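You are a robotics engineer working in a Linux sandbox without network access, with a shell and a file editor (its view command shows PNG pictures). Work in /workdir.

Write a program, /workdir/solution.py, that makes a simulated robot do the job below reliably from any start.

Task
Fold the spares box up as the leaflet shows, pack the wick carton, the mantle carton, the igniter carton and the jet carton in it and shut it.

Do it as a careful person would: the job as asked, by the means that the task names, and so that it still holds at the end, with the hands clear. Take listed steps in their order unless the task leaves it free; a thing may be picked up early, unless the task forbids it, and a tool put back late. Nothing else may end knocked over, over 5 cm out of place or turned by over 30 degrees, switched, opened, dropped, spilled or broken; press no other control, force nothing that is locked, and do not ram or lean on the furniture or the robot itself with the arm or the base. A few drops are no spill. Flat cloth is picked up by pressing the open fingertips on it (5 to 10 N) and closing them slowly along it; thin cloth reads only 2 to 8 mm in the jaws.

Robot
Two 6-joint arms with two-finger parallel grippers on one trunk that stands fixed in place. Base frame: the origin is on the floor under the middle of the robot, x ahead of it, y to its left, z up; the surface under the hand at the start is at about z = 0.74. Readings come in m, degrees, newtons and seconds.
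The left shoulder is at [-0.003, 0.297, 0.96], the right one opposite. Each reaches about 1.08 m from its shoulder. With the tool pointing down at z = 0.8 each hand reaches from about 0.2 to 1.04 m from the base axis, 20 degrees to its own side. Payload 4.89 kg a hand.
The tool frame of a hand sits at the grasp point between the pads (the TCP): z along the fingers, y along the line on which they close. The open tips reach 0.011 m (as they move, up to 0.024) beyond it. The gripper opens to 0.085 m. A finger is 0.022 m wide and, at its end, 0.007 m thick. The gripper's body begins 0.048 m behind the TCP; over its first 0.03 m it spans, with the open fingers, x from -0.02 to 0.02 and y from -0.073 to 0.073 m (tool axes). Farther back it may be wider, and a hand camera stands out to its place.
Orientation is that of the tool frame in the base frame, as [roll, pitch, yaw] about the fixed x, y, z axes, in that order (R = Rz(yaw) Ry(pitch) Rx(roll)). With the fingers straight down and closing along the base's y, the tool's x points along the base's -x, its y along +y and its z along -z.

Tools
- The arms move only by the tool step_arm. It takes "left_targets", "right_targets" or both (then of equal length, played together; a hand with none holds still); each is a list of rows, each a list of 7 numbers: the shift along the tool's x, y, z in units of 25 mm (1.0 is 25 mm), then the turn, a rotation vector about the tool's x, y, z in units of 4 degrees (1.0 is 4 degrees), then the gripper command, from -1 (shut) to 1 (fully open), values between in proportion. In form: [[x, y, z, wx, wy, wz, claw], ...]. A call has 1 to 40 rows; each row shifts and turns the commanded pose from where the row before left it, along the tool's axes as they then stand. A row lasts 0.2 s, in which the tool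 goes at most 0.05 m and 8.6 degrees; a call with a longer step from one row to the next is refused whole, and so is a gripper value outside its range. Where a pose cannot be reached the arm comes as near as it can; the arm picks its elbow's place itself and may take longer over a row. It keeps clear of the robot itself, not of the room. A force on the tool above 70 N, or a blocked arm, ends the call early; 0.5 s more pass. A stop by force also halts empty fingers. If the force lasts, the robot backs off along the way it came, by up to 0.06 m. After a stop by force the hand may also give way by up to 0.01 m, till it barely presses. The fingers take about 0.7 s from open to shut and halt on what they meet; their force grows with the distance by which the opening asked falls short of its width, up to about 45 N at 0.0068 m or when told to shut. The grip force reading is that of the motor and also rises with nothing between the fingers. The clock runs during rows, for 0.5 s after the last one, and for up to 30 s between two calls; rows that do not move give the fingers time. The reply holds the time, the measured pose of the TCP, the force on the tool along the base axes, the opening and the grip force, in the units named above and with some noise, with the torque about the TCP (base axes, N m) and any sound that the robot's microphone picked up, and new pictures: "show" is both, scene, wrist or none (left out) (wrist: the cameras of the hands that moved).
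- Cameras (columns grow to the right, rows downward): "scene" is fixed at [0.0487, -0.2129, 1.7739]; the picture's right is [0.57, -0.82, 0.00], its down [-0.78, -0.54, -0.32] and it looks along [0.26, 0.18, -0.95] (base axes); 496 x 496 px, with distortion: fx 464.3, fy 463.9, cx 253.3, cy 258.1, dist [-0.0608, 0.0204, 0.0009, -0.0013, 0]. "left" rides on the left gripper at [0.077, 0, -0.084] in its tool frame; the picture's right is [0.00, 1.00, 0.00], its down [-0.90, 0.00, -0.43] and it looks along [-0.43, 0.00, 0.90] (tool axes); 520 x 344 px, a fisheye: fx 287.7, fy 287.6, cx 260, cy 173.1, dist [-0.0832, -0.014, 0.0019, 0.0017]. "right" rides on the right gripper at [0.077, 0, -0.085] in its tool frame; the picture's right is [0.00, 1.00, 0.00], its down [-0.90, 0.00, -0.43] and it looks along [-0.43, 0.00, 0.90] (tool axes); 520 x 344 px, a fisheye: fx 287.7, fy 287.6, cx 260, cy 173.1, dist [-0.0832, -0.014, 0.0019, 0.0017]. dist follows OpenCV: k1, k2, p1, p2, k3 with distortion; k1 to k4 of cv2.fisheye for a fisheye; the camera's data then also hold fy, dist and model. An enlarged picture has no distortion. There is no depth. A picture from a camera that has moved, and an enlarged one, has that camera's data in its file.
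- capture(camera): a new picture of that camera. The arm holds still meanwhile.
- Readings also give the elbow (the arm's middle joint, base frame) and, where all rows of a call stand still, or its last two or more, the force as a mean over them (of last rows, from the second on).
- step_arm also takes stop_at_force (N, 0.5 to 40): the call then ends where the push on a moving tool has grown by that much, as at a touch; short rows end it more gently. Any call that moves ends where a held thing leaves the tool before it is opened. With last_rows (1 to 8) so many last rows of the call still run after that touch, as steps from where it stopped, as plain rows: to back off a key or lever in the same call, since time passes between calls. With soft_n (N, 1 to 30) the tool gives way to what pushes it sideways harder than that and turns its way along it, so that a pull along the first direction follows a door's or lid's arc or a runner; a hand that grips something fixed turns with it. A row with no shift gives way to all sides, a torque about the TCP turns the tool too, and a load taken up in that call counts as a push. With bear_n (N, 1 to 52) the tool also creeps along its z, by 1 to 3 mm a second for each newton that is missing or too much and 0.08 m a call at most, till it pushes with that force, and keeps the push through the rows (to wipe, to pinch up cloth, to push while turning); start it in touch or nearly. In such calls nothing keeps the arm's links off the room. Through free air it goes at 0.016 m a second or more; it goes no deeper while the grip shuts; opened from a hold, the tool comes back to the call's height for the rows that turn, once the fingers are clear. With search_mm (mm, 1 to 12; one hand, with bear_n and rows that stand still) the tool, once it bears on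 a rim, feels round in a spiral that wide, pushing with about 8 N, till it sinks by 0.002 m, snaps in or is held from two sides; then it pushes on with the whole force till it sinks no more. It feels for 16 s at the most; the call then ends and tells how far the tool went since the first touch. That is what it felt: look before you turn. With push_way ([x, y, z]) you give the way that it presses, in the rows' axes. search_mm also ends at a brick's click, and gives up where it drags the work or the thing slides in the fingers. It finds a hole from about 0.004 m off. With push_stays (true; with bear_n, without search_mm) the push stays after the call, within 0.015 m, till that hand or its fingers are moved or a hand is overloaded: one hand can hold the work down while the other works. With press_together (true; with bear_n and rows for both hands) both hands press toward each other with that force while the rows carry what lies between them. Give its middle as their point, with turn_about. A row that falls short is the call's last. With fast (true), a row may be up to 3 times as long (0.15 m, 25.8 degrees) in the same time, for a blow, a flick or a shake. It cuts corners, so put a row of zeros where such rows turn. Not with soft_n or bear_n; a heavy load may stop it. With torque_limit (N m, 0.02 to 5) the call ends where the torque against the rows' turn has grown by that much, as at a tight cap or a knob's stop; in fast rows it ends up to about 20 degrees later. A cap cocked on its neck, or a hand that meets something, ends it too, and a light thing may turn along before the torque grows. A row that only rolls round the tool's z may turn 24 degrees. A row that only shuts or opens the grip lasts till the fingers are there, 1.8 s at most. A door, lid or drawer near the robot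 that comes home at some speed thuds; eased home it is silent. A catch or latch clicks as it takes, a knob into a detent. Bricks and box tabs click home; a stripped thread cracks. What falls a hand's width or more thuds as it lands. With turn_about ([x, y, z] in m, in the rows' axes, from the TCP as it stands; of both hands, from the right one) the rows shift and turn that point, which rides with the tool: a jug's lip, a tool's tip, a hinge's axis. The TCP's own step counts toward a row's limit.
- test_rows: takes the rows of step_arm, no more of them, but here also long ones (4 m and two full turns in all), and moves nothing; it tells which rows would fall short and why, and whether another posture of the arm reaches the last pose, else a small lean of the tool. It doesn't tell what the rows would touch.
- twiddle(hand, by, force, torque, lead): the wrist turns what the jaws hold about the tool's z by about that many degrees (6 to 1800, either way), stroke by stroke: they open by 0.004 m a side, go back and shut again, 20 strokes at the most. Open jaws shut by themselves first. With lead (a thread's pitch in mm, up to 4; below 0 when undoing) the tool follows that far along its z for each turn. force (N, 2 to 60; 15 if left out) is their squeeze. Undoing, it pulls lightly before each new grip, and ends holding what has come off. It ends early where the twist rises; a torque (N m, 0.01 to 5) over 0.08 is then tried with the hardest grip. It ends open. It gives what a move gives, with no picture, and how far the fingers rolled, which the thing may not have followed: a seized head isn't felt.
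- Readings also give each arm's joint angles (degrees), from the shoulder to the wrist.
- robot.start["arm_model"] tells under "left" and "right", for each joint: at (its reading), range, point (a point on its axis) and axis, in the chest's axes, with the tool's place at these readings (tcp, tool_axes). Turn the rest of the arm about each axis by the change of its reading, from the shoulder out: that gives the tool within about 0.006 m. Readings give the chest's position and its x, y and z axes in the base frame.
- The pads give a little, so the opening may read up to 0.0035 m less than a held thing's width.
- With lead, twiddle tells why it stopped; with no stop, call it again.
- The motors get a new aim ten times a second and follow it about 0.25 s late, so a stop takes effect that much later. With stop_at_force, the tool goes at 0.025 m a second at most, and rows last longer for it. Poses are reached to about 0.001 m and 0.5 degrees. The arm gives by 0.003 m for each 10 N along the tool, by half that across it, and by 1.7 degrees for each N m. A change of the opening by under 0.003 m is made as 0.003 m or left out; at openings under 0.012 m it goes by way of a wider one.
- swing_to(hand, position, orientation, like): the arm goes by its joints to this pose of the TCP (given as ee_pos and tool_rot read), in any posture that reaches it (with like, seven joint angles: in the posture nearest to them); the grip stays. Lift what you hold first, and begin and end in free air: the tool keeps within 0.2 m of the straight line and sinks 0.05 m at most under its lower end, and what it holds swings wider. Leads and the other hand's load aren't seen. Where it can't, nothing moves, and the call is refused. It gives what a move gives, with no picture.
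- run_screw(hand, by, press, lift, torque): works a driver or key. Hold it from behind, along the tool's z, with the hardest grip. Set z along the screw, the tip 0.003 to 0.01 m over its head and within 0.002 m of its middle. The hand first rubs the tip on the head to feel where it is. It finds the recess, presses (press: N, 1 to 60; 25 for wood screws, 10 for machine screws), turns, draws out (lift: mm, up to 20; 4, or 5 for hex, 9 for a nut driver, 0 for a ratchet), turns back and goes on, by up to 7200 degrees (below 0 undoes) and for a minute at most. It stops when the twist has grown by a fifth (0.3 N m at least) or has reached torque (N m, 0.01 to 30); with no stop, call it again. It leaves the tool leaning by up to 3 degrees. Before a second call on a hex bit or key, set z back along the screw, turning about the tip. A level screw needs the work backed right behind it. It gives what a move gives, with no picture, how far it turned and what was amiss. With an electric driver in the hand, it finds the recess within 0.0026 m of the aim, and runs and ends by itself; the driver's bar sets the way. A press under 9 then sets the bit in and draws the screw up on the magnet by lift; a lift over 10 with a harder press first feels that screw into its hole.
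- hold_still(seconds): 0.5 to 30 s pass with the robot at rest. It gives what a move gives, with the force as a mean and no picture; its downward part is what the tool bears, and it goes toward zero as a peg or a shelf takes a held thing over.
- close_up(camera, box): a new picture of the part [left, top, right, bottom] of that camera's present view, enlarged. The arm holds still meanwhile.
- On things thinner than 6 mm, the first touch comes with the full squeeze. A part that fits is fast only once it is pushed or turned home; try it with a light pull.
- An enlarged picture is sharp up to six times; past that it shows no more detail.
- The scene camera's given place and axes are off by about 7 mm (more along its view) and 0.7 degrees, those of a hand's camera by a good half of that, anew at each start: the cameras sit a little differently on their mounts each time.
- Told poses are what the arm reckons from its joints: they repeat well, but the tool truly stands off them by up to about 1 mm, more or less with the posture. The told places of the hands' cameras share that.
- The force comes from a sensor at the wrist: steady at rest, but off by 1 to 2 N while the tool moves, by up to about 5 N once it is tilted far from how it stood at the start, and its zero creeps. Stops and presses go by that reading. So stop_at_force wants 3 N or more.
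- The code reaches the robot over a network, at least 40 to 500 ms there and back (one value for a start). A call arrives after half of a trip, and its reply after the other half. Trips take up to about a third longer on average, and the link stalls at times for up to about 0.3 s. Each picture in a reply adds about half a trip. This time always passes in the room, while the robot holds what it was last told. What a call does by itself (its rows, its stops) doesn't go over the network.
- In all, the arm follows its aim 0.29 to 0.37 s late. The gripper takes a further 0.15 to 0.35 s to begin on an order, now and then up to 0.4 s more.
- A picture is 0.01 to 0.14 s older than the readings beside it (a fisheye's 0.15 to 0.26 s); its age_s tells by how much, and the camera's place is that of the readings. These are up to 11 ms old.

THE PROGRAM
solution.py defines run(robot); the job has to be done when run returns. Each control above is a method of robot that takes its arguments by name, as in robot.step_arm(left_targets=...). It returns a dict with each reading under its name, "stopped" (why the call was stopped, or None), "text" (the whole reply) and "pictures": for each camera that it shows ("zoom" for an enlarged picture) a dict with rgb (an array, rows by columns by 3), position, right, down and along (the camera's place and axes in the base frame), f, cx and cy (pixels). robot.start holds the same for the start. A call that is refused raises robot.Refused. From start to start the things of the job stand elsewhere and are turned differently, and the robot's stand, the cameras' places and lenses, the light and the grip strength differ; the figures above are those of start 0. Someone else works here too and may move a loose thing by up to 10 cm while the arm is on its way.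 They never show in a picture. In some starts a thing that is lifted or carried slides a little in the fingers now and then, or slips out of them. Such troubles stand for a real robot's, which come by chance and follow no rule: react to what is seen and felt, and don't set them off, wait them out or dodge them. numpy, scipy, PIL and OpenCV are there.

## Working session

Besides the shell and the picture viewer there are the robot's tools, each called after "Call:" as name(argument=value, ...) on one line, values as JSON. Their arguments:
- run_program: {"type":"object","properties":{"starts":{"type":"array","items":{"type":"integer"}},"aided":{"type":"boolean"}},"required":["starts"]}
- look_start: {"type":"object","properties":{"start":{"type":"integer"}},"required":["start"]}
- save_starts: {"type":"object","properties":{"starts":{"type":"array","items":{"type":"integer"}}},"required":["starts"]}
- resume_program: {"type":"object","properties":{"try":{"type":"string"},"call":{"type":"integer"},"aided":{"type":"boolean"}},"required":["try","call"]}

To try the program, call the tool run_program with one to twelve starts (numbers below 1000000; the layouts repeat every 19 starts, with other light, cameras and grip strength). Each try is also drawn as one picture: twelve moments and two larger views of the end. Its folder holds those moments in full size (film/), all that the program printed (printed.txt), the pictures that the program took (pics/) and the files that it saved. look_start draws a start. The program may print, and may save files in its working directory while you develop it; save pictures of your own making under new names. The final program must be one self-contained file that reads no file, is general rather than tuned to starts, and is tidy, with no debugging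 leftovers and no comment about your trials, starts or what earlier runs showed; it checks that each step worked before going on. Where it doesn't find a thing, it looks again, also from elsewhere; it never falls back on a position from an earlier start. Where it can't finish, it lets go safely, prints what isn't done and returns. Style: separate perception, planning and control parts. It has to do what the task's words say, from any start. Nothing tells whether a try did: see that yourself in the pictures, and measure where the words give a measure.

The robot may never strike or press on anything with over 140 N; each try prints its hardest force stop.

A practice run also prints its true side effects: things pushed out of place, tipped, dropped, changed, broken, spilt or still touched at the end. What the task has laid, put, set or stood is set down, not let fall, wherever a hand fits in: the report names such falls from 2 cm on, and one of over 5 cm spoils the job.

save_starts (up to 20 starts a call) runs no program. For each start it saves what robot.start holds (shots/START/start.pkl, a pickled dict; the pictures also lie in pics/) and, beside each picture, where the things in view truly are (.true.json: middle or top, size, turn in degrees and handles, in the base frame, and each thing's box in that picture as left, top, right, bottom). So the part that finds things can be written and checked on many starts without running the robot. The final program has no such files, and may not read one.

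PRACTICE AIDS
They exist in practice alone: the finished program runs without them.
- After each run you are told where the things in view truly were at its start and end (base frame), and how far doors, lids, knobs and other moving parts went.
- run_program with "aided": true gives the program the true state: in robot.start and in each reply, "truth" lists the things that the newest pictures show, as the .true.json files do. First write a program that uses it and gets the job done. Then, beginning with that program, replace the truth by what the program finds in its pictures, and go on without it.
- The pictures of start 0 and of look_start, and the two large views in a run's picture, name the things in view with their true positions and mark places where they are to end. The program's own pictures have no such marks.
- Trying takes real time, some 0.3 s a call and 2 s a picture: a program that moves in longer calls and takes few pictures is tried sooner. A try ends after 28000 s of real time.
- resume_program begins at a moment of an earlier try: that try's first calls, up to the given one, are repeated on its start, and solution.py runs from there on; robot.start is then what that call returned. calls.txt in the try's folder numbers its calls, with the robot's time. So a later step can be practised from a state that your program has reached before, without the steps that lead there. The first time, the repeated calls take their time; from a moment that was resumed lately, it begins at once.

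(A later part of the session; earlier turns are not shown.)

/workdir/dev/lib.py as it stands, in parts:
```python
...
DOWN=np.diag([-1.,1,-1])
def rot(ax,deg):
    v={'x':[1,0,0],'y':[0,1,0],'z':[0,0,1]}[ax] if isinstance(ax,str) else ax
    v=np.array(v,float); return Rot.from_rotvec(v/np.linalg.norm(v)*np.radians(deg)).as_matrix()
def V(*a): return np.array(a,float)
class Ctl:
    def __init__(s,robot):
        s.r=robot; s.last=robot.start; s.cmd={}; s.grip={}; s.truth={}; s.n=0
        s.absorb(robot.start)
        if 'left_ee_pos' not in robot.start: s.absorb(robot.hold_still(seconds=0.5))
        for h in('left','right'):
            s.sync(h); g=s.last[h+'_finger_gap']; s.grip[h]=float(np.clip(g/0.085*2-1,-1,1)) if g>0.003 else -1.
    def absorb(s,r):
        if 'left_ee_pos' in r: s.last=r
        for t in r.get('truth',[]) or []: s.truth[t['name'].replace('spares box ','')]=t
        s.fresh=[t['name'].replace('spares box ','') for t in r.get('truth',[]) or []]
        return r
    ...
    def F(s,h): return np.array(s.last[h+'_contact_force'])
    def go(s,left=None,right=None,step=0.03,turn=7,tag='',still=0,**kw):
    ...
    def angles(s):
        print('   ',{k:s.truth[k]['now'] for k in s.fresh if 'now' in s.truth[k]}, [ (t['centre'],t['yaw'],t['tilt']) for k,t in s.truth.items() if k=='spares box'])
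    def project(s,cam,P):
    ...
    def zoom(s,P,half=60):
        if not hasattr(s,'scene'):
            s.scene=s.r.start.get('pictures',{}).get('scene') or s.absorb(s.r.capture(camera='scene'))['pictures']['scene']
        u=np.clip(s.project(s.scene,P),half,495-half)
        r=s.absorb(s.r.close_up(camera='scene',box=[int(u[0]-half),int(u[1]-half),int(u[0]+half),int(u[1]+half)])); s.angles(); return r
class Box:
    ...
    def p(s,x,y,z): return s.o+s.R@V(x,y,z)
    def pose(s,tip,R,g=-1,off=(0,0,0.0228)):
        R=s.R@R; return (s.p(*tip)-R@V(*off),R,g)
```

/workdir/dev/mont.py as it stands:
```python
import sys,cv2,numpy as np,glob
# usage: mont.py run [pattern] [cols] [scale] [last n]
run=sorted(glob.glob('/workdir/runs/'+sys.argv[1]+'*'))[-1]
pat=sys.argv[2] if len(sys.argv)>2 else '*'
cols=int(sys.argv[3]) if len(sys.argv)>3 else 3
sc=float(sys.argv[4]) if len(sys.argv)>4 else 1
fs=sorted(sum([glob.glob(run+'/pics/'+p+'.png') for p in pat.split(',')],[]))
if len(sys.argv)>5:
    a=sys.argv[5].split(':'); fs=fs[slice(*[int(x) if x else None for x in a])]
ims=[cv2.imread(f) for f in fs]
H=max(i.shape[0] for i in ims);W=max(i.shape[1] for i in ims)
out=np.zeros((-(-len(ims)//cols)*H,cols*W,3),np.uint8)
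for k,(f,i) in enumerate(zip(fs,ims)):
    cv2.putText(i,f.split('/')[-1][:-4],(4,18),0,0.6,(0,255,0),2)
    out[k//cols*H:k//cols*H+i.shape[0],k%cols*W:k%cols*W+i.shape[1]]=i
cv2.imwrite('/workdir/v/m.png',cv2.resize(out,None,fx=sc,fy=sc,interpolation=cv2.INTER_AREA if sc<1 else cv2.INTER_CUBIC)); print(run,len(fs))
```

Call:
resume_program(try="004_start1", call=11, aided=true)

```text
start 1: the program ran to its end; ended at 107 s after 32 calls; force stops 0; side effects: spares box is still touched; picture: runs/005_start1/film.png
truly, at the start (base frame, m): spares box middle [0.446, 0.158, 0.741], turned 5.0 degrees; wick carton middle [0.553, -0.18, 0.759], turned -86.0 degrees; spares box inside top [0.446, 0.16, 0.743], turned 5.0 degrees; mantle carton middle [0.486, -0.184, 0.759], turned -86.0 degrees; igniter carton middle [0.414, -0.189, 0.759], turned -86.0 degrees; jet carton middle [0.346, -0.194, 0.759], turned -86.0 degrees; spares box right back ear middle [0.548, 0.283, 0.741], turned to 0.0 degrees (shut 90.0, open 0.0); spares box right side middle [0.558, 0.167, 0.741], turned to 0.0 degrees (shut 90.0, open 0.0); spares box back wall middle [0.437, 0.275, 0.741], turned to -0.0 degrees (shut 90.0, open 0.0); spares box right lid wing middle [0.53, 0.397, 0.741], turned to 0.0 degrees (shut 90.0, open 0.0); spares box right front ear middle [0.567, 0.049, 0.741], turned to 0.0 degrees (shut 90.0, open 0.0); spares box lid middle [0.428, 0.386, 0.741], turned to 0.0 degrees (shut 90.0, open 0.0); spares box front wall middle [0.455, 0.041, 0.741], turned to -0.0 degrees (shut 90.0, open 0.0); spares box wall top middle [0.457, 0.018, 0.741], turned to 0.0 degrees (shut 90.0, open 0.0); spares box left back ear middle [0.326, 0.265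, 0.741], turned to 0.0 degrees (shut 90.0, open 0.0); spares box left side middle [0.335, 0.149, 0.741], turned to 0.0 degrees (shut 90.0, open 0.0)
truly, at the end (base frame, m): spares box middle [0.447, 0.158, 0.741], turned 4.0 degrees; wick carton middle [0.553, -0.18, 0.759], turned -86.0 degrees; spares box inside top [0.447, 0.16, 0.743], turned 4.0 degrees; mantle carton middle [0.486, -0.184, 0.759], turned -86.0 degrees; igniter carton middle [0.414, -0.189, 0.759], turned -86.0 degrees; jet carton middle [0.346, -0.194, 0.759], turned -86.0 degrees; spares box back wall middle [0.438, 0.275, 0.741], turned to 0.0 degrees (shut 90.0, open 0.0); spares box right side middle [0.558, 0.167, 0.741], turned to 0.0 degrees (shut 90.0, open 0.0); spares box right front ear middle [0.567, 0.049, 0.742], turned to -0.0 degrees (shut 90.0, open 0.0); spares box left back ear middle [0.327, 0.266, 0.741], turned to 0.0 degrees (shut 90.0, open 0.0); spares box right back ear middle [0.549, 0.283, 0.741], turned to 0.0 degrees (shut 90.0, open 0.0); spares box left side middle [0.335, 0.15, 0.742], turned to 0.0 degrees (shut 90.0, open 0.0); spares box lid middle [0.429, 0.386, 0.741], turned to -0.0 degrees (shut 90.0, open 0.0); spares box front wall middle [0.456, 0.042, 0.741], turned to -0.0 degrees (shut 90.0, open 0.0); spares box left lid wing middle [0.327, 0.381, 0.741], turned to 0.0 degrees (shut 90.0, open 0.0); spares box right lid wing middle [0.531, 0.397, 0.741], turned to 0.0 degrees (shut 90.0, open 0.0)
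truly, parts that move: spares box right back ear turns from 90 (shut) to 0 (open) degrees: 0 at the start, 0 to 0 on the way, 0 at the end; spares box right side turns from 90 (shut) to 0 (open) degrees: 0 at the start, 0 to 0 on the way, 0 at the end; spares box back wall turns from 90 (shut) to 0 (open) degrees: -0 at the start, -0 to -0 on the way, 0 at the end; spares box right lid wing turns from 90 (shut) to 0 (open) degrees: 0 at the start, 0 to 0 on the way, 0 at the end; spares box right front ear turns from 90 (shut) to 0 (open) degrees: 0 at the start, 0 to 0 on the way, -0 at the end; spares box lid turns from 90 (shut) to 0 (open) degrees: 0 at the start, 0 to 0 on the way, -0 at the end; spares box front wall turns from 90 (shut) to 0 (open) degrees: -0 at the start, -0 to -0 on the way, -0 at the end; spares box wall top turns from 90 (shut) to 0 (open) degrees: 0 at the start, 0 to 0 on the way, 0 at the end
, 0.158, 0.741], 4.0, 0)]
[back] t=58 r: err=[-0.4  0.   0.2] a=0.4 z=0.7930 F=[-0.4  0.4 -0.1] gap=0.0   
    {'back wall': 0.0, 'right side': 0.0, 'right front ear': -0.0, 'left back ear': 0.0, 'right back ear': 0.0, 'left side': 0.0, 'lid': -0.0, 'left lid wing': 0.0, 'front wall': -0.0, 'right lid wing': 0.0} [([0.447, 0.158, 0.741], 4.0, 0)]
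[x0.085] t=63 r: err=[0.  0.4 0.8] a=0.4 z=0.7936 F=[-0.5  0.2  0. ] gap=0.0   
    {'back wall': 0.0, 'right side': 0.0, 'right front ear': -0.0, 'left back ear': 0.0, 'right back ear': 0.0, 'front wall': -0.0, 'left side': 0.0, 'lid': -0.0, 'wall top': -0.0, 'inner wall': 0.0} [([0.447, 0.158, 0.741], 4.0, 0)]
[back] t=67 r: err=[0.2 0.  0.5] a=0.2 z=0.7933 F=[-0.4 -0.5  0. ] gap=0.0   
    {'back wall': 0.0, 'right side': 0.0, 'right front ear': -0.0, 'left back ear': 0.0, 'right back ear': 0.0, 'left side': 0.0, 'lid': -0.0, 'left lid wing': 0.0, 'front wall': -0.0, 'right lid wing': 0.0} [([0.447, 0.158, 0.741], 4.0, 0)]
[x0.075] t=72 r: err=[-0.  -0.1  0.4] a=0.2 z=0.7932 F=[-0.1  0.1  0.2] gap=0.0   
    {'back wall': 0.0, 'right side': 0.0, 'right front ear': -0.0, 'left back ear': 0.0, 'right back ear': 0.0, 'front wall': -0.0, 'left side': 0.0, 'wall top': 0.0, 'lid': -0.0, 'inner wall': 0.0} [([0.447, 0.158, 0.741], 4.0, 0)]
[back] t=76 r: err=[-0.1 -0.1  0.6] a=0.2 z=0.7934 F=[-0.9 -0.4 -0.1] gap=0.0   
    {'back wall': 0.0, 'right side': 0.0, 'right front ear': -0.0, 'left back ear': 0.0, 'right back ear': 0.0, 'left side': 0.0, 'lid': -0.0, 'left lid wing': 0.0, 'front wall': -0.0, 'right lid wing': 0.0} [([0.447, 0.158, 0.741], 4.0, 0)]
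[x0.065] t=81 r: err=[0.1 0.  0.9] a=0.2 z=0.7937 F=[-0.2  0.2 -0.5] gap=0.0   
    {'back wall': 0.0, 'right side': 0.0, 'right front ear': -0.0, 'left back ear': 0.0, 'right back ear': 0.0, 'front wall': -0.0, 'wall top': 0.0, 'left side': 0.0, 'lid': -0.0, 'inner wall': 0.0} [([0.447, 0.158, 0.741], 4.0, 0)]
[back] t=85 r: err=[-0.4 -0.1  0.7] a=0.2 z=0.7935 F=[-0.6  0.1  0.4] gap=0.0   
    {'back wall': 0.0, 'right side': 0.0, 'right front ear': -0.0, 'left back ear': 0.0, 'right back ear': 0.0, 'left side': 0.0, 'lid': -0.0, 'front wall': -0.0, 'left lid wing': 0.0, 'right lid wing': 0.0} [([0.447, 0.158, 0.741], 4.0, 0)]
    {'back wall': 0.0, 'right side': 0.0, 'right front ear': -0.0, 'left back ear': 0.0, 'right back ear': 0.0, 'left side': 0.0, 'lid': -0.0, 'front wall': -0.0, 'left lid wing': 0.0, 'right lid wing': 0.0} [([0.447, 0.158, 0.741], 4.0, 0)]
```

```bash
cd /workdir; cut -c1-150 runs/005*/printed.txt | head -16
```

```text
[press] t=29 l: err=[-0.1  0.1  4.6] a=0.3 z=0.7684 F=[-2.9 -2.8 16.2] gap=0.0   
[low] t=31 r: err=[ 0.2 -0.1  0.1] a=0.4 z=0.7635 F=[-0.2 -0.7  0.1] gap=0.0   
[x0.141] t=33 r: err=[ 0.  -0.1  0.3] a=0.4 z=0.7637 F=[-0.5  0.2 -0.3] gap=0.0   
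[x0.14] t=34 r: err=[-0.2  0.4  0.6] a=0.4 z=0.7640 F=[-0.5  0.3  0.2] gap=0.0   
[x0.139] t=36 r: err=[-0.5  0.2 -0.1] a=0.4 z=0.7633 F=[-0.4 -0.4  0.3] gap=0.0   
[x0.138] t=38 r: err=[0.4 0.2 0.1] a=0.4 z=0.7635 F=[-0.2 -0.2  0.3] gap=0.0   
[th5] t=40 r: err=[-0.3  0.2  0.1] a=0.4 z=0.7664 F=[-0.5 -0.4  0.2] gap=0.0   
[th10] t=42 r: err=[-0.4 -0.1 -0.3] a=0.4 z=0.7688 F=[-0.3 -0.2 -0.1] gap=0.0   
    {'back wall': 0.0, 'right side': 0.0, 'right front ear': -0.0, 'left back ear': 0.0, 'right back ear': 0.0, 'left side': 0.0, 'lid': -0.0, 'front 
[th20] t=44 r: err=[0.3 0.3 0.2] a=0.4 z=0.7748 F=[-0.2 -0.3  0. ] gap=0.0   
[th40] t=47 r: err=[-0.3  0.1  0.2] a=0.4 z=0.7847 F=[-0.5  0.1  0.3] gap=0.0   
    {'back wall': 0.0, 'right side': 0.0, 'right front ear': -0.0, 'left back ear': 0.0, 'right back ear': 0.0, 'left side': 0.0, 'lid': -0.0, 'front 
[th60] t=50 r: err=[-0.5  0.3  0.5] a=0.4 z=0.7923 F=[-0.6  0.3 -0.4] gap=0.0   
[x0.11] t=52 r: err=[0.3 0.2 0.6] a=0.4 z=0.7934 F=[-0.6  0.2 -0.2] gap=0.0   
[x0.1] t=54 r: err=[-0.1  0.1  0.3] a=0.4 z=0.7931 F=[-0.6  0.1  0.2] gap=0.0   
    {'back wall': 0.0, 'right side': 0.0, 'right front ear': -0.0, 'left back ear': 0.0, 'right back ear': 0.0, 'left side': 0.0, 'front wall': -0.0, 
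```

```bash
cd /workdir; python3 - <<'E'
import re
s=open('dev/lib.py').read()
s=s.replace("class Ctl:","""_LOG=open('log.txt','a') if os.path.exists('.link') else None
def print(*a):
    if _LOG: _LOG.write(' '.join(str(x) for x in a)+'\\n'); _LOG.flush()
SH={'right side':'RS','left side':'LS','right front ear':'RF','left front ear':'LF','right back ear':'RB','left back ear':'LB','front wall':'FW','wall top':'WT','inner wall':'IW','back wall':'BW','lid':'LID','lid flap':'FL','left lid wing':'LW','right lid wing':'RW'}
class Ctl:""")
s=s.replace("""print('   ',{k:s.truth[k]['now'] for k in s.fresh if 'now' in s.truth[k]}, [ (t['centre'],t['yaw'],t['tilt']) for k,t in s.truth.items() if k=='spares box'])""",
"""print('    ',' '.join(f"{v}={s.truth[k]['now']:.0f}" for k,v in SH.items() if k in s.fresh), [ (t['centre'],t['yaw'],t['tilt']) for k,t in s.truth.items() if k=='spares box' and k in s.fresh])""")
s=s.replace("""f"{h[0]}: err={np.round((p-cur[h][0])*1000,1)} a={np.degrees(Rot.from_matrix(R.T@cur[h][1]).magnitude()):.1f} z={p[2]:.4f} F={s.F(h)} gap={r[h+'_finger_gap']} \"""",
"""f"{h[0]}: e={fm((p-cur[h][0])*1000)} a={np.degrees(Rot.from_matrix(R.T@cur[h][1]).magnitude()):.1f} F={fm(s.F(h))} g={r[h+'_finger_gap']*1000:.0f} \"""")
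s=s.replace("def V(*a)","def fm(v): return '('+','.join(f'{x:.1f}' for x in v)+')'\ndef V(*a)")
s=s.replace("""out=f"[{tag}] t={r['clock']:.0f} \"""","""out=f"[{tag}] #{s.n} \"""")
s=s.replace("        if 'left_ee_pos' in r: s.last=r\n","        if r is not s.r.start: s.n+=1\n        if 'left_ee_pos' in r: s.last=r\n")
open('dev/lib.py','w').write(s)
E
cat > solution.py <<'E'
import sys; sys.path.insert(0,'/workdir/dev')
from lib import *
def run(robot):
    c=Ctl(robot); B=Box(0.4465,0.158,4.4)
    RR=rot('z',90)@DOWN
    c.go(left=(c.cmd['left'][0]+V(0,0,-0.005),None,None),tag='press',still=3)
    c.go(right=B.pose((0.145,0.0,0.0006),RR),tag='low',still=3)
    c.go(right=B.pose((0.145,0.0,0.0),RR),tag='low',still=3)
    c.go(right=B.pose((0.145,0.0,-0.0005),RR),tag='low',still=3)
    c.go(right=B.pose((0.145,0.0,0.0004),RR),tag='low',still=3)
    F0=c.F('right')
    for x in np.arange(0.139,0.128,-0.001):
        c.go(right=B.pose((x,0.0,0.0004),RR),tag=f'x{x:.3f}',still=3)
        if np.linalg.norm(c.F('right')-F0)>4: break
    robot.capture(camera='right')
    robot.close_up(camera='right',box=[200,160,320,280])
    L=0.041; d=x-0.0915-L
    for th in (5,10,20,40,60):
        t=np.radians(th)
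        c.go(right=B.pose((0.0915+L*np.cos(t)+d,0,0.0004+L*np.sin(t)*0.8),RR),tag=f'th{th}',still=3,step=0.003)
        if th in(10,40): c.zoom(B.p(0.05,0,0.03),70)
    if c.truth['right side']['now']<5: return
    for x in (0.11,0.10):
        c.go(right=B.pose((x,0,0.03),RR),tag=f'x{x}',still=3,step=0.005)
    c.zoom(B.p(0.05,0,0.03),70)
    c.go(right=B.pose((0.15,0,0.03),RR),tag=f'back',still=3,step=0.005)
    c.zoom(B.p(0.05,0,0.03),70)
    for x in (0.085,0.075,0.065):
        c.go(right=B.pose((x,0,0.03),RR),tag=f'x{x}',still=3,step=0.005)
        c.zoom(B.p(0.05,0,0.03),70)
        c.go(right=B.pose((0.15,0,0.03),RR),tag=f'back',still=3,step=0.01)
        c.zoom(B.p(0.05,0,0.03),70)
    robot.hold_still(seconds=20)
    c.zoom(B.p(0.05,0,0.03),70)
E
cat > dev/log.sh <<'E'
d=$(ls -d /workdir/runs/* | tail -1); echo $d; cat $d/log.txt | cut -c1-${1:-200}; tail -5 $d/printed.txt
E
chmod +x dev/log.sh
```

```text
(no output)
```

Call:
resume_program(try="004_start1", call=11, aided=true)

```text
start 1: the program ran to its end; ended at 70 s after 25 calls; force stops 0; side effects: spares box is still touched; picture: runs/006_start1/film.png
truly, at the start (base frame, m): spares box middle [0.446, 0.158, 0.741], turned 5.0 degrees; wick carton middle [0.553, -0.18, 0.759], turned -86.0 degrees; spares box inside top [0.446, 0.16, 0.743], turned 5.0 degrees; mantle carton middle [0.486, -0.184, 0.759], turned -86.0 degrees; igniter carton middle [0.414, -0.189, 0.759], turned -86.0 degrees; jet carton middle [0.346, -0.194, 0.759], turned -86.0 degrees; spares box right back ear middle [0.548, 0.283, 0.741], turned to 0.0 degrees (shut 90.0, open 0.0); spares box right side middle [0.558, 0.167, 0.741], turned to 0.0 degrees (shut 90.0, open 0.0); spares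 box back wall middle [0.437, 0.275, 0.741], turned to -0.0 degrees (shut 90.0, open 0.0); spares box right lid wing middle [0.53, 0.397, 0.741], turned to 0.0 degrees (shut 90.0, open 0.0); spares box right front ear middle [0.567, 0.049, 0.741], turned to 0.0 degrees (shut 90.0, open 0.0); spares box lid middle [0.428, 0.386, 0.741], turned to 0.0 degrees (shut 90.0, open 0.0); spares box front wall middle [0.455, 0.041, 0.741], turned to -0.0 degrees (shut 90.0, open 0.0); spares box wall top middle [0.457, 0.018, 0.741], turned to 0.0 degrees (shut 90.0, open 0.0); spares box left back ear middle [0.326, 0.265, 0.741], turned to 0.0 degrees (shut 90.0, open 0.0); spares box left side middle [0.335, 0.149, 0.741], turned to 0.0 degrees (shut 90.0, open 0.0)
truly, at the end (base frame, m): spares box middle [0.447, 0.158, 0.741], turned 4.0 degrees; wick carton middle [0.553, -0.18, 0.759], turned -86.0 degrees; spares box inside top [0.446, 0.16, 0.743], turned 4.0 degrees; mantle carton middle [0.486, -0.184, 0.759], turned -86.0 degrees; igniter carton middle [0.414, -0.189, 0.759], turned -86.0 degrees; jet carton middle [0.346, -0.194, 0.759], turned -86.0 degrees; spares box back wall middle [0.437, 0.275, 0.741], turned to 0.0 degrees (shut 90.0, open 0.0); spares box right side middle [0.558, 0.167, 0.741], turned to 0.0 degrees (shut 90.0, open 0.0); spares box left back ear middle [0.326, 0.265, 0.742], turned to 0.0 degrees (shut 90.0, open 0.0); spares box right back ear middle [0.549, 0.283, 0.742], turned to 0.0 degrees (shut 90.0, open 0.0); spares box right front ear middle [0.567, 0.048, 0.742], turned to 0.0 degrees (shut 90.0, open 0.0); spares box left side middle [0.335, 0.149, 0.741], turned to 0.0 degrees (shut 90.0, open 0.0); spares box lid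 middle [0.429, 0.386, 0.741], turned to -0.0 degrees (shut 90.0, open 0.0); spares box front wall middle [0.456, 0.041, 0.742], turned to -0.0 degrees (shut 90.0, open 0.0); spares box left lid wing middle [0.326, 0.381, 0.741], turned to 0.0 degrees (shut 90.0, open 0.0); spares box right lid wing middle [0.531, 0.397, 0.741], turned to 0.0 degrees (shut 90.0, open 0.0)
truly, parts that move: spares box right back ear turns from 90 (shut) to 0 (open) degrees: 0 at the start, 0 to 0 on the way, 0 at the end; spares box right side turns from 90 (shut) to 0 (open) degrees: 0 at the start, 0 to 0.2 on the way, 0 at the end; spares box back wall turns from 90 (shut) to 0 (open) degrees: -0 at the start, -0 to -0 on the way, 0 at the end; spares box right lid wing turns from 90 (shut) to 0 (open) degrees: 0 at the start, 0 to 0 on the way, 0 at the end; spares box right front ear turns from 90 (shut) to 0 (open) degrees: 0 at the start, 0 to 0 on the way, 0 at the end; spares box lid turns from 90 (shut) to 0 (open) degrees: 0 at the start, 0 to 0 on the way, -0 at the end; spares box front wall turns from 90 (shut) to 0 (open) degrees: -0 at the start, -0 to -0 on the way, -0 at the end; spares box wall top turns from 90 (shut) to 0 (open) degrees: 0 at the start, 0 to 0 on the way, 0 at the end
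```

```bash
cd /workdir; dev/log.sh
```

```text
/workdir/runs/006_start1
[press] #1 l: e=(-0.1,0.1,4.6) a=0.3 F=(-2.7,-2.9,16.3) g=0   
[low] #2 r: e=(-0.2,-0.0,0.5) a=0.4 F=(-0.8,-0.4,0.0) g=0   
[low] #3 r: e=(-0.2,-0.3,0.3) a=0.4 F=(-0.7,-0.1,0.0) g=0   
[low] #4 r: e=(-0.3,-0.3,0.5) a=0.4 F=(-0.1,0.3,1.9) g=0   
[low] #5 r: e=(-0.5,-0.3,-0.2) a=0.4 F=(-0.8,0.2,0.5) g=0   
[x0.139] #6 r: e=(-0.3,-0.1,0.1) a=0.4 F=(-0.3,-0.4,0.3) g=0   
[x0.138] #7 r: e=(-0.1,0.4,0.2) a=0.4 F=(-0.4,-0.4,0.6) g=0   
[x0.137] #8 r: e=(-0.1,0.5,0.4) a=0.4 F=(1.8,-1.4,1.0) g=0   
[x0.136] #9 r: e=(0.3,0.4,1.8) a=0.4 F=(0.4,-1.3,3.1) g=0   
[x0.135] #10 r: e=(0.5,0.4,2.5) a=0.2 F=(1.5,0.4,3.5) g=0   
[x0.134] #11 r: e=(1.1,0.4,2.3) a=0.3 F=(1.5,0.6,2.7) g=0   
[x0.133] #12 r: e=(-0.0,0.7,2.5) a=0.2 F=(1.2,0.2,2.6) g=0   
[x0.132] #13 r: e=(0.3,0.2,2.7) a=0.3 F=(1.2,-0.1,3.0) g=0   
[x0.131] #14 r: e=(0.4,0.8,2.4) a=0.2 F=(1.3,-0.6,3.0) g=0   
[x0.130] #15 r: e=(0.5,0.5,2.5) a=0.2 F=(1.2,0.7,2.5) g=0   
[x0.129] #16 r: e=(1.0,0.3,2.5) a=0.3 F=(2.2,0.7,4.5) g=0   
[th5] #17 r: e=(-0.1,0.4,-0.3) a=0.2 F=(-0.1,0.0,0.0) g=0   
[th10] #18 r: e=(0.1,0.5,0.4) a=0.2 F=(-0.3,0.0,-0.4) g=0   
     RS=-0 LS=0 RF=0 RB=0 LB=0 FW=-0 BW=0 LID=-0 LW=0 RW=0 [([0.446, 0.158, 0.741], 4.0, 0)]
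[th20] #20 r: e=(-0.5,-0.2,-0.1) a=0.2 F=(-1.1,-0.3,0.0) g=0   
[th40] #21 r: e=(-0.4,0.7,0.2) a=0.2 F=(-0.3,-0.2,-0.3) g=0   
     RS=0 LS=0 RF=0 RB=0 LB=0 FW=-0 BW=0 LID=-0 LW=0 RW=0 [([0.447, 0.158, 0.741], 4.0, 0)]
[th60] #23 r: e=(0.4,0.5,0.5) a=0.2 F=(0.2,0.2,0.2) g=0   
```

```bash
cd /workdir; python3 dev/mont.py 006 '*' 2 1.3 -5:-1
```

```text
/workdir/runs/006_start1 4
```

View /workdir/v/m.png

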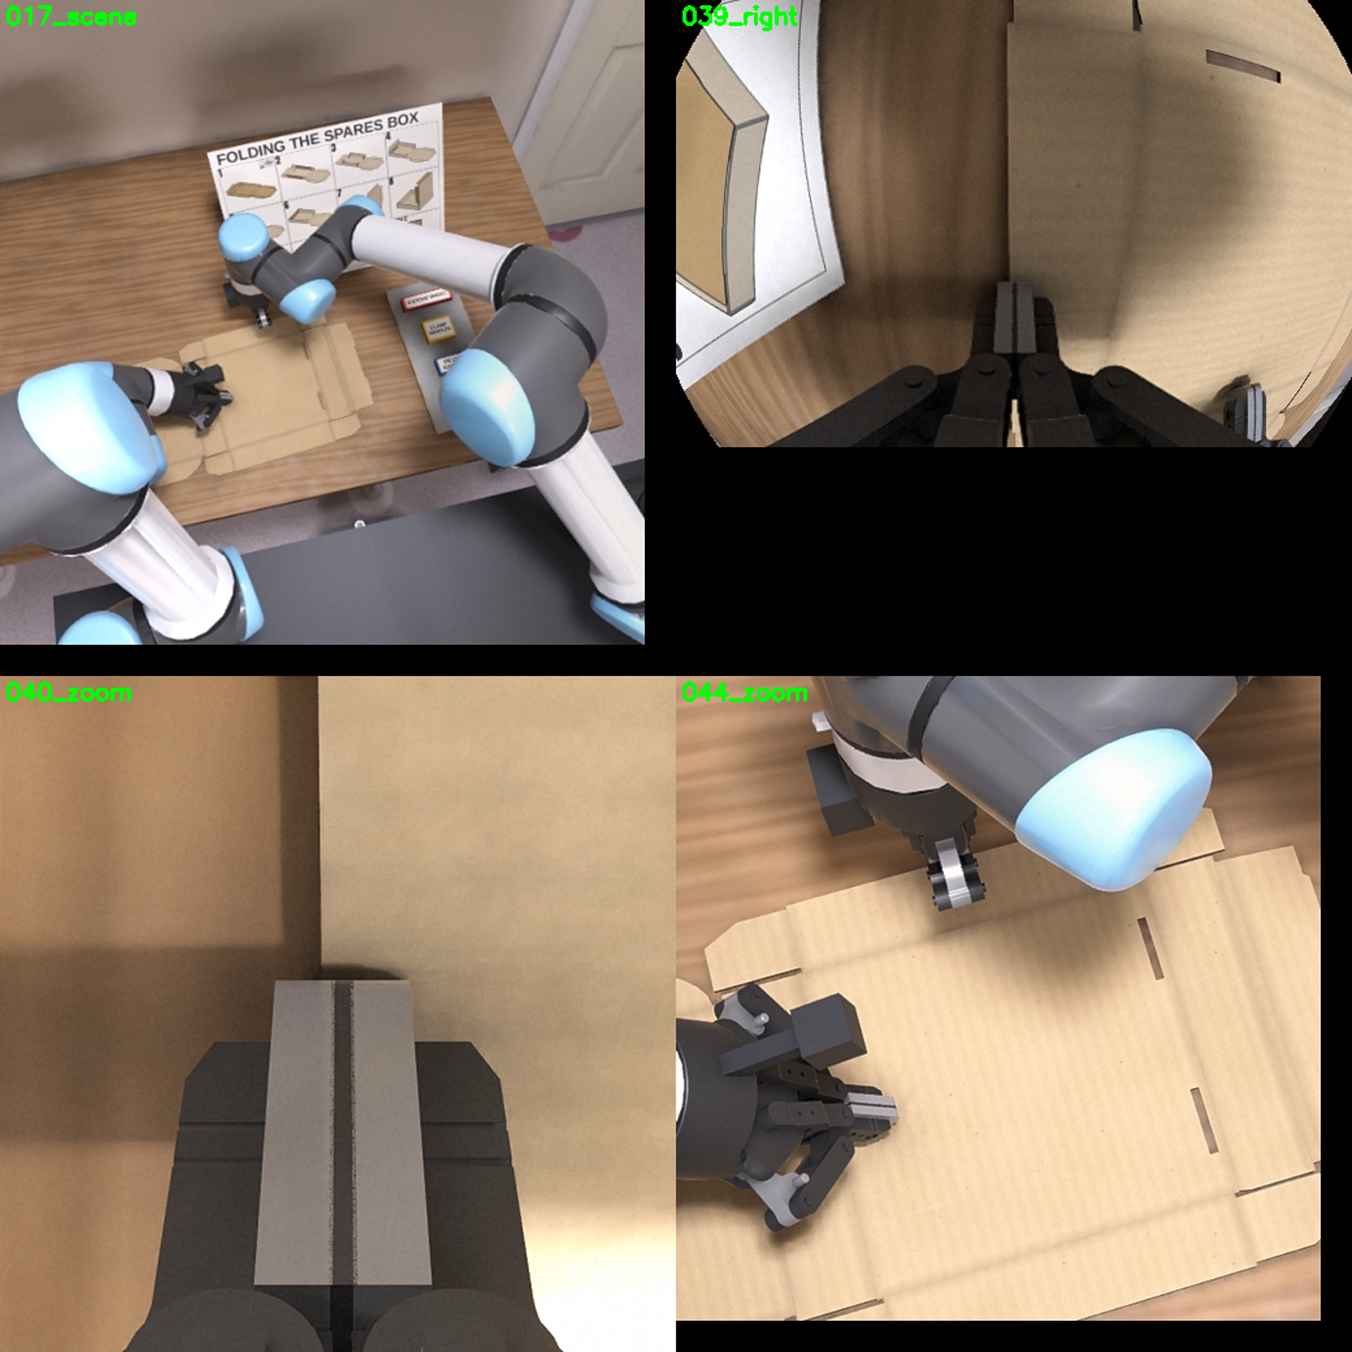

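```bash
cd /workdir; cat > solution.py <<'E'
import sys; sys.path.insert(0,'/workdir/dev')
from lib import *
def run(robot):
    c=Ctl(robot); B=Box(0.4465,0.158,4.4)
    RR=rot('z',90)@DOWN
    c.go(left=(c.cmd['left'][0]+V(0,0,-0.005),None,None),tag='press',still=3)
    for z in (0.001,0,-0.001,-0.002,-0.003,-0.004,0.001):
        c.go(right=B.pose((0.15,0.0,z),RR),tag=f'z{z}',still=3)
    def probe(name,R,g,off,z=0.0002):
        print('==',name)
        c.go(right=B.pose((0.14,0.0,0.03),R,g,off),tag='above',still=3)
        c.go(right=B.pose((0.138,0.0,z),R,g,off),tag='low',still=3,step=0.01)
        F0=c.F('right')
        for x in np.arange(0.1335,0.128,-0.00075):
            c.go(right=B.pose((x,0.0,z),R,g,off),tag=f'x{x:.4f}',still=3)
            if np.linalg.norm(c.F('right')-F0)>3.5: break
        c.go(right=B.pose((x-0.0005,0.0,0.008),R,g,off),tag='lift',still=3,step=0.002)
        c.zoom(B.p(0.05,0,0.03),70)
        c.go(right=B.pose((0.14,0.0,0.03),R,g,off),tag='above',still=3)
    probe('side face',DOWN,-1,(0.011,0,0.0228))
    probe('side face tilt20',rot('y',20)@DOWN,-1,(0.011,0,0.0228))
    # tool y = box -x ; outer finger is at tool y=-0.0425
    probe('pad, open, tilt 5',rot('y',5)@RR,1,(0,-0.0425,0.0105),z=0.0008)
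    probe('back tilt 20',rot('y',20)@RR,-1,(0,0.007,0.0228),z=0.0045)
E
```

```text
(no output)
```

Call:
resume_program(try="004_start1", call=11, aided=true)

```text
start 1: the program ran to its end; ended at 118 s after 48 calls; force stops 0; side effects: spares box is still touched; picture: runs/007_start1/film.png
truly, at the start (base frame, m): spares box middle [0.446, 0.158, 0.741], turned 5.0 degrees; wick carton middle [0.553, -0.18, 0.759], turned -86.0 degrees; spares box inside top [0.446, 0.16, 0.743], turned 5.0 degrees; mantle carton middle [0.486, -0.184, 0.759], turned -86.0 degrees; igniter carton middle [0.414, -0.189, 0.759], turned -86.0 degrees; jet carton middle [0.346, -0.194, 0.759], turned -86.0 degrees; spares box right back ear middle [0.548, 0.283, 0.741], turned to 0.0 degrees (shut 90.0, open 0.0); spares box right side middle [0.558, 0.167, 0.741], turned to 0.0 degrees (shut 90.0, open 0.0); spares box back wall middle [0.437, 0.275, 0.741], turned to -0.0 degrees (shut 90.0, open 0.0); spares box right lid wing middle [0.53, 0.397, 0.741], turned to 0.0 degrees (shut 90.0, open 0.0); spares box right front ear middle [0.567, 0.049, 0.741], turned to 0.0 degrees (shut 90.0, open 0.0); spares box lid middle [0.428, 0.386, 0.741], turned to 0.0 degrees (shut 90.0, open 0.0); spares box front wall middle [0.455, 0.041, 0.741], turned to -0.0 degrees (shut 90.0, open 0.0); spares box wall top middle [0.457, 0.018, 0.741], turned to 0.0 degrees (shut 90.0, open 0.0); spares box left back ear middle [0.326, 0.265, 0.741], turned to 0.0 degrees (shut 90.0, open 0.0); spares box left side middle [0.335, 0.149, 0.741], turned to 0.0 degrees (shut 90.0, open 0.0)
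truly, at the end (base frame, m): spares box middle [0.447, 0.158, 0.741], turned 4.0 degrees; wick carton middle [0.553, -0.18, 0.759], turned -86.0 degrees; spares box inside top [0.447, 0.16, 0.743], turned 4.0 degrees; mantle carton middle [0.486, -0.184, 0.759], turned -86.0 degrees; igniter carton middle [0.414, -0.189, 0.759], turned -86.0 degrees; jet carton middle [0.346, -0.194, 0.759], turned -86.0 degrees; spares box back wall middle [0.438, 0.275, 0.741], turned to 0.0 degrees (shut 90.0, open 0.0); spares box right side middle [0.558, 0.166, 0.741], turned to 0.0 degrees (shut 90.0, open 0.0); spares box left back ear middle [0.327, 0.266, 0.742], turned to 0.0 degrees (shut 90.0, open 0.0); spares box right back ear middle [0.55, 0.282, 0.741], turned to 0.0 degrees (shut 90.0, open 0.0); spares box right front ear middle [0.567, 0.048, 0.742], turned to -0.0 degrees (shut 90.0, open 0.0); spares box left side middle [0.335, 0.15, 0.742], turned to 0.0 degrees (shut 90.0, open 0.0); spares box lid middle [0.43, 0.386, 0.741], turned to -0.0 degrees (shut 90.0, open 0.0); spares box left lid wing middle [0.328, 0.382, 0.741], turned to 0.0 degrees (shut 90.0, open 0.0); spares box right lid wing middle [0.532, 0.397, 0.741], turned to 0.0 degrees (shut 90.0, open 0.0); spares box front wall middle [0.455, 0.041, 0.741], turned to -0.0 degrees (shut 90.0, open 0.0)
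truly, parts that move: spares box right back ear turns from 90 (shut) to 0 (open) degrees: 0 at the start, 0 to 0 on the way, 0 at the end; spares box right side turns from 90 (shut) to 0 (open) degrees: 0 at the start, 0 to 1.3 on the way, 0 at the end; spares box back wall turns from 90 (shut) to 0 (open) degrees: -0 at the start, -0 to -0 on the way, 0 at the end; spares box right lid wing turns from 90 (shut) to 0 (open) degrees: 0 at the start, 0 to 0 on the way, 0 at the end; spares box right front ear turns from 90 (shut) to 0 (open) degrees: 0 at the start, 0 to 0 on the way, -0 at the end; spares box lid turns from 90 (shut) to 0 (open) degrees: 0 at the start, 0 to 0 on the way, -0 at the end; spares box front wall turns from 90 (shut) to 0 (open) degrees: -0 at the start, -0 to -0 on the way, -0 at the end; spares box wall top turns from 90 (shut) to 0 (open) degrees: 0 at the start, 0 to 0 on the way, -0 at the end
```

```bash
cd /workdir; dev/log.sh
```

```text
/workdir/runs/007_start1
[press] #1 l: e=(-0.1,0.1,4.6) a=0.3 F=(-2.7,-2.9,16.3) g=0   
[z0.001] #2 r: e=(-0.5,-0.1,0.1) a=0.4 F=(-0.6,-0.4,0.1) g=0   
[z0] #3 r: e=(-0.4,-0.4,0.3) a=0.4 F=(-0.4,-0.6,0.0) g=0   
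[z-0.001] #4 r: e=(-0.5,-0.4,1.0) a=0.4 F=(0.2,-0.4,1.4) g=0   
[z-0.002] #5 r: e=(-0.3,-0.4,2.0) a=0.1 F=(-0.7,-0.6,4.0) g=0   
[z-0.003] #6 r: e=(-0.3,-0.4,3.0) a=0.2 F=(-1.2,-1.3,5.9) g=0   
[z-0.004] #7 r: e=(-0.3,-0.4,4.0) a=0.1 F=(-1.6,-1.7,7.8) g=0   
[z0.001] #8 r: e=(-0.6,-0.1,0.2) a=0.0 F=(-0.8,-0.4,0.6) g=0   
== side face
[above] #9 r: e=(-0.4,0.2,-0.0) a=0.1 F=(-0.8,0.0,0.0) g=0   
[low] #10 r: e=(0.2,0.1,0.1) a=0.1 F=(-0.7,0.0,0.8) g=0   
[x0.1335] #11 r: e=(0.2,0.3,0.3) a=0.1 F=(-0.6,-0.1,-0.4) g=0   
[x0.1328] #12 r: e=(0.9,0.3,-0.1) a=0.1 F=(0.0,0.1,1.0) g=0   
[x0.1320] #13 r: e=(0.3,0.4,0.1) a=0.1 F=(-0.3,-0.1,0.7) g=0   
[x0.1313] #14 r: e=(0.6,-0.1,-0.1) a=0.2 F=(0.5,0.5,1.8) g=0   
[x0.1305] #15 r: e=(1.2,-0.2,-0.1) a=0.3 F=(3.1,0.4,0.2) g=0   
[lift] #16 r: e=(0.1,-0.0,-0.2) a=0.1 F=(-0.7,-0.2,-0.4) g=0   
     RS=1 LS=0 RF=0 RB=0 LB=0 FW=-0 BW=0 LID=-0 LW=0 RW=0 [([0.446, 0.158, 0.741], 4.0, 0)]
[above] #18 r: e=(-0.5,-0.1,-0.3) a=0.1 F=(-0.9,-0.3,0.0) g=0   
== side face tilt20
[above] #19 r: e=(0.1,0.3,0.0) a=0.2 F=(-0.5,-0.3,0.3) g=0   
[low] #20 r: e=(0.2,0.1,7.4) a=0.2 F=(-3.9,-3.2,16.8) g=0   
[x0.1335] #21 r: e=(4.3,0.4,7.4) a=0.8 F=(6.1,-1.5,15.1) g=0   
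[lift] #22 r: e=(0.2,-0.1,-0.3) a=0.2 F=(0.2,0.4,-0.1) g=0   
     RS=1 LS=0 RF=-0 RB=0 LB=0 FW=-0 BW=0 LID=-0 LW=0 RW=0 [([0.447, 0.158, 0.741], 4.0, 0)]
[above] #24 r: e=(-0.1,-0.2,0.0) a=0.2 F=(-0.4,0.1,-0.3) g=0   
== pad, open, tilt 5
[above] #25 r: e=(0.4,0.1,0.3) a=0.0 F=(-0.3,-0.2,0.3) g=85   
[low] #26 r: e=(0.2,-0.0,0.0) a=0.0 F=(-0.3,-0.4,0.1) g=85   
[x0.1335] #27 r: e=(0.2,0.1,0.1) a=0.0 F=(-0.2,-0.2,0.1) g=85   
[x0.1328] #28 r: e=(0.9,0.2,0.1) a=0.0 F=(-0.3,-0.4,0.0) g=85   
[x0.1320] #29 r: e=(0.4,0.2,0.1) a=0.0 F=(-0.5,-0.3,0.5) g=85   
[x0.1313] #30 r: e=(0.1,0.4,0.0) a=0.0 F=(-0.3,-0.3,0.4) g=85   
[x0.1305] #31 r: e=(1.0,0.5,0.0) a=0.0 F=(-0.1,-0.2,0.5) g=85   
[x0.1298] #32 r: e=(1.4,0.2,-0.3) a=0.2 F=(2.9,2.0,0.8) g=85   
[lift] #33 r: e=(0.2,0.1,-0.2) a=0.0 F=(-0.6,-0.1,-0.1) g=85   
     RS=1 LS=0 RF=-0 RB=0 LB=0 FW=-0 WT=-0 BW=0 LID=-0 LW=0 [([0.447, 0.158, 0.741], 4.0, 0)]
[above] #35 r: e=(0.1,-0.3,-0.3) a=0.0 F=(-0.4,-0.1,0.5) g=85   
== back tilt 20
[above] #36 r: e=(0.2,-0.1,-0.1) a=0.1 F=(-0.4,0.5,0.2) g=0   
[low] #37 r: e=(0.6,0.2,0.2) a=0.3 F=(-0.9,-0.3,0.1) g=0   
[x0.1335] #38 r: e=(0.6,-0.2,0.2) a=0.1 F=(-0.5,0.1,0.4) g=0   
[x0.1328] #39 r: e=(0.0,0.2,0.3) a=0.1 F=(-0.1,0.2,-0.1) g=0   
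[x0.1320] #40 r: e=(0.8,0.3,0.2) a=0.1 F=(-0.1,0.4,0.1) g=0   
[x0.1313] #41 r: e=(0.3,0.1,-0.4) a=0.1 F=(-0.1,0.0,0.5) g=0   
[x0.1305] #42 r: e=(1.0,0.2,-0.2) a=0.1 F=(-0.1,0.0,0.3) g=0   
[x0.1298] #43 r: e=(0.6,0.2,-0.0) a=0.1 F=(-0.5,-0.4,-0.4) g=0   
[x0.1290] #44 r: e=(0.1,0.4,0.2) a=0.1 F=(0.3,-0.4,0.2) g=0   
[x0.1283] #45 r: e=(0.9,0.5,-0.4) a=0.1 F=(0.1,0.1,0.5) g=0   
[lift] #46 r: e=(0.3,-0.0,-0.1) a=0.1 F=(-0.1,0.2,-0.4) g=0   
     RS=0 LS=0 RF=-0 RB=0 LB=0 FW=-0 BW=0 LID=-0 LW=0 RW=0 [([0.447, 0.158, 0.741], 4.0, 0)]
[above] #48 r: e=(0.5,0.1,-0.6) a=0.1 F=(-0.4,-0.1,-0.4) g=0   
```

```bash
cd /workdir; cat > solution.py <<'E'
import sys; sys.path.insert(0,'/workdir/dev')
from lib import *
def run(robot):
    c=Ctl(robot); B=Box(0.4465,0.158,4.4)
    RR=rot('z',90)@DOWN
    c.go(left=(c.cmd['left'][0]+V(0,0,-0.008),None,None),tag='press',still=3)
    def probe(name,R,g,off,z=0.0002,N=7,y=0.05):
        print('==',name)
        c.go(right=B.pose((0.14,y,0.03),R,g,off),tag='above',still=3)
        c.go(right=B.pose((0.136,y,z),R,g,off),tag='low',still=3,step=0.01)
        F0=c.F('right')
        for x in np.arange(0.131,0.122,-0.001):
            c.go(right=B.pose((x,y,z),R,g,off),tag=f'x{x:.4f}',still=3)
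            if np.linalg.norm(c.F('right')-F0)>N: break
        for h in (0.002,0.004,0.007,0.011,0.016):
            c.go(right=B.pose((x-(0.04-np.sqrt(0.04**2-h*h)),y,z+h),R,g,off),tag=f'lift{h}',still=3,step=0.002)
        c.zoom(B.p(0.05,0,0.03),70)
        c.go(right=B.pose((0.14,y,0.03),R,g,off),tag='above',still=3)
        c.zoom(B.p(0.05,0,0.03),70)
        return c.truth['right side']['now']>5
    probe('side face',DOWN,-1,(0.011,0,0.0228)) or probe('pad, open, tilt 5',rot('y',5)@RR,1,(0,-0.0425,0.0105),z=0.0008,y=0.0)
E
```

```text
(no output)
```

Call:
resume_program(try="004_start1", call=11, aided=true)

```text
start 1: the program ran to its end; ended at 93 s after 34 calls; force stops 0; side effects: spares box is still touched; picture: runs/008_start1/film.png
truly, at the start (base frame, m): spares box middle [0.446, 0.158, 0.741], turned 5.0 degrees; wick carton middle [0.553, -0.18, 0.759], turned -86.0 degrees; spares box inside top [0.446, 0.16, 0.743], turned 5.0 degrees; mantle carton middle [0.486, -0.184, 0.759], turned -86.0 degrees; igniter carton middle [0.414, -0.189, 0.759], turned -86.0 degrees; jet carton middle [0.346, -0.194, 0.759], turned -86.0 degrees; spares box right back ear middle [0.548, 0.283, 0.741], turned to 0.0 degrees (shut 90.0, open 0.0); spares box right side middle [0.558, 0.167, 0.741], turned to 0.0 degrees (shut 90.0, open 0.0); spares box back wall middle [0.437, 0.275, 0.741], turned to -0.0 degrees (shut 90.0, open 0.0); spares box right lid wing middle [0.53, 0.397, 0.741], turned to 0.0 degrees (shut 90.0, open 0.0); spares box right front ear middle [0.567, 0.049, 0.741], turned to 0.0 degrees (shut 90.0, open 0.0); spares box lid middle [0.428, 0.386, 0.741], turned to 0.0 degrees (shut 90.0, open 0.0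); spares box front wall middle [0.455, 0.041, 0.741], turned to -0.0 degrees (shut 90.0, open 0.0); spares box wall top middle [0.457, 0.018, 0.741], turned to 0.0 degrees (shut 90.0, open 0.0); spares box left back ear middle [0.326, 0.265, 0.741], turned to 0.0 degrees (shut 90.0, open 0.0); spares box left side middle [0.335, 0.149, 0.741], turned to 0.0 degrees (shut 90.0, open 0.0)
truly, at the end (base frame, m): spares box middle [0.447, 0.158, 0.741], turned 4.0 degrees; wick carton middle [0.553, -0.18, 0.759], turned -86.0 degrees; spares box inside top [0.447, 0.16, 0.743], turned 4.0 degrees; mantle carton middle [0.486, -0.184, 0.759], turned -86.0 degrees; igniter carton middle [0.414, -0.189, 0.759], turned -86.0 degrees; jet carton middle [0.346, -0.194, 0.759], turned -86.0 degrees; spares box back wall middle [0.438, 0.275, 0.741], turned to 0.0 degrees (shut 90.0, open 0.0); spares box right side middle [0.558, 0.167, 0.741], turned to 0.0 degrees (shut 90.0, open 0.0); spares box left back ear middle [0.327, 0.266, 0.742], turned to 0.0 degrees (shut 90.0, open 0.0); spares box right back ear middle [0.549, 0.283, 0.742], turned to 0.0 degrees (shut 90.0, open 0.0); spares box right front ear middle [0.567, 0.048, 0.742], turned to 0.0 degrees (shut 90.0, open 0.0); spares box left side middle [0.335, 0.15, 0.742], turned to 0.0 degrees (shut 90.0, open 0.0); spares box lid middle [0.43, 0.387, 0.741], turned to -0.0 degrees (shut 90.0, open 0.0); spares box front wall middle [0.455, 0.042, 0.742], turned to -0.0 degrees (shut 90.0, open 0.0); spares box wall top middle [0.457, 0.018, 0.741], turned to 0.0 degrees (shut 90.0, open 0.0); spares box left lid wing middle [0.327, 0.382, 0.741], turned to 0.0 degrees (shut 90.0, open 0.0)
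truly, parts that move: spares box right back ear turns from 90 (shut) to 0 (open) degrees: 0 at the start, 0 to 0 on the way, 0 at the end; spares box right side turns from 90 (shut) to 0 (open) degrees: 0 at the start, 0 to 4.1 on the way, 0 at the end; spares box back wall turns from 90 (shut) to 0 (open) degrees: -0 at the start, -0 to -0 on the way, 0 at the end; spares box right lid wing turns from 90 (shut) to 0 (open) degrees: 0 at the start, 0 to 0 on the way, 0 at the end; spares box right front ear turns from 90 (shut) to 0 (open) degrees: 0 at the start, 0 to 0 on the way, 0 at the end; spares box lid turns from 90 (shut) to 0 (open) degrees: 0 at the start, 0 to 0 on the way, -0 at the end; spares box front wall turns from 90 (shut) to 0 (open) degrees: -0 at the start, -0 to -0 on the way, -0 at the end; spares box wall top turns from 90 (shut) to 0 (open) degrees: 0 at the start, 0 to 0 on the way, 0 at the end
```

```bash
cd /workdir; dev/log.sh
```

```text
/workdir/runs/008_start1
[press] #1 l: e=(0.2,0.3,7.3) a=0.5 F=(-4.3,-3.3,25.9) g=0   
== side face
[above] #2 r: e=(-0.0,-0.1,0.7) a=0.2 F=(-1.0,-0.4,0.1) g=0   
[low] #3 r: e=(-0.2,-0.2,0.2) a=0.1 F=(-0.6,0.1,0.4) g=0   
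[x0.1310] #4 r: e=(0.4,0.1,0.3) a=0.2 F=(2.2,0.6,0.3) g=0   
[x0.1300] #5 r: e=(1.4,0.1,0.2) a=0.3 F=(3.6,0.6,0.8) g=0   
[x0.1290] #6 r: e=(2.1,0.0,0.3) a=0.5 F=(6.6,2.4,0.0) g=0   
[lift0.002] #7 r: e=(2.5,0.0,0.6) a=0.5 F=(5.3,0.7,-1.3) g=0   
[lift0.004] #8 r: e=(2.2,0.1,-0.2) a=0.5 F=(5.3,0.4,-2.0) g=0   
[lift0.007] #9 r: e=(-0.4,-0.1,0.2) a=0.1 F=(-0.5,0.0,0.2) g=0   
[lift0.011] #10 r: e=(-0.1,-0.5,0.4) a=0.1 F=(-0.8,0.1,-0.5) g=0   
[lift0.016] #11 r: e=(-0.6,-0.3,-0.1) a=0.1 F=(-0.6,-0.4,-0.2) g=0   
     RS=1 LS=0 RF=-0 RB=0 LB=0 FW=-0 BW=0 LID=-0 LW=0 RW=0 [([0.446, 0.158, 0.741], 4.0, 0)]
[above] #13 r: e=(-0.7,0.2,0.4) a=0.2 F=(-1.1,0.0,0.2) g=0   
     RS=1 LS=0 RF=-0 RB=0 LB=0 FW=-0 BW=0 LID=-0 LW=0 RW=0 [([0.446, 0.158, 0.741], 4.0, 0)]
== pad, open, tilt 5
[above] #15 r: e=(0.2,-0.4,-0.1) a=0.3 F=(-0.3,0.1,0.4) g=85   
[low] #16 r: e=(-0.1,-0.4,-0.2) a=0.3 F=(-0.2,-0.5,0.0) g=85   
[x0.1310] #17 r: e=(0.3,-0.1,0.5) a=0.3 F=(-0.4,-0.2,0.3) g=85   
[x0.1300] #18 r: e=(0.2,-0.1,0.8) a=0.4 F=(0.7,0.1,2.1) g=85   
[x0.1290] #19 r: e=(-0.0,0.1,1.0) a=0.5 F=(1.3,-0.4,2.4) g=85   
[x0.1280] #20 r: e=(0.1,0.4,1.0) a=0.4 F=(1.3,-0.3,2.3) g=85   
[x0.1270] #21 r: e=(0.5,0.5,1.2) a=0.4 F=(1.5,-0.4,2.5) g=85   
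[x0.1260] #22 r: e=(0.2,-0.1,1.3) a=0.4 F=(1.0,0.9,2.4) g=85   
[x0.1250] #23 r: e=(0.1,-0.3,1.4) a=0.4 F=(1.3,-0.7,2.2) g=85   
[x0.1240] #24 r: e=(0.3,-0.0,1.2) a=0.4 F=(1.0,-0.4,1.8) g=85   
[x0.1230] #25 r: e=(0.4,0.1,1.4) a=0.4 F=(1.2,-0.1,2.0) g=85   
[x0.1220] #26 r: e=(0.6,0.4,1.3) a=0.4 F=(1.1,-0.4,1.5) g=85   
[lift0.002] #27 r: e=(-0.3,-0.1,-0.1) a=0.3 F=(-0.1,-0.1,-0.8) g=85   
[lift0.004] #28 r: e=(-0.7,0.0,0.7) a=0.3 F=(-0.2,-0.6,-0.2) g=85   
[lift0.007] #29 r: e=(-0.4,-0.3,-0.4) a=0.3 F=(-0.4,-0.2,-0.1) g=85   
[lift0.011] #30 r: e=(-0.2,-0.6,-0.1) a=0.3 F=(-0.4,-0.1,0.0) g=85   
[lift0.016] #31 r: e=(0.2,0.2,0.5) a=0.3 F=(-0.6,-0.1,-0.4) g=85   
     RS=0 LS=0 RF=0 RB=0 LB=0 FW=-0 WT=0 BW=0 LID=-0 LW=0 [([0.447, 0.158, 0.741], 4.0, 0)]
[above] #33 r: e=(-0.1,0.1,0.2) a=0.3 F=(-0.7,0.6,-0.3) g=85   
     RS=0 LS=0 RF=0 RB=0 LB=0 FW=-0 WT=0 BW=0 LID=-0 LW=0 [([0.447, 0.158, 0.741], 4.0, 0)]
```

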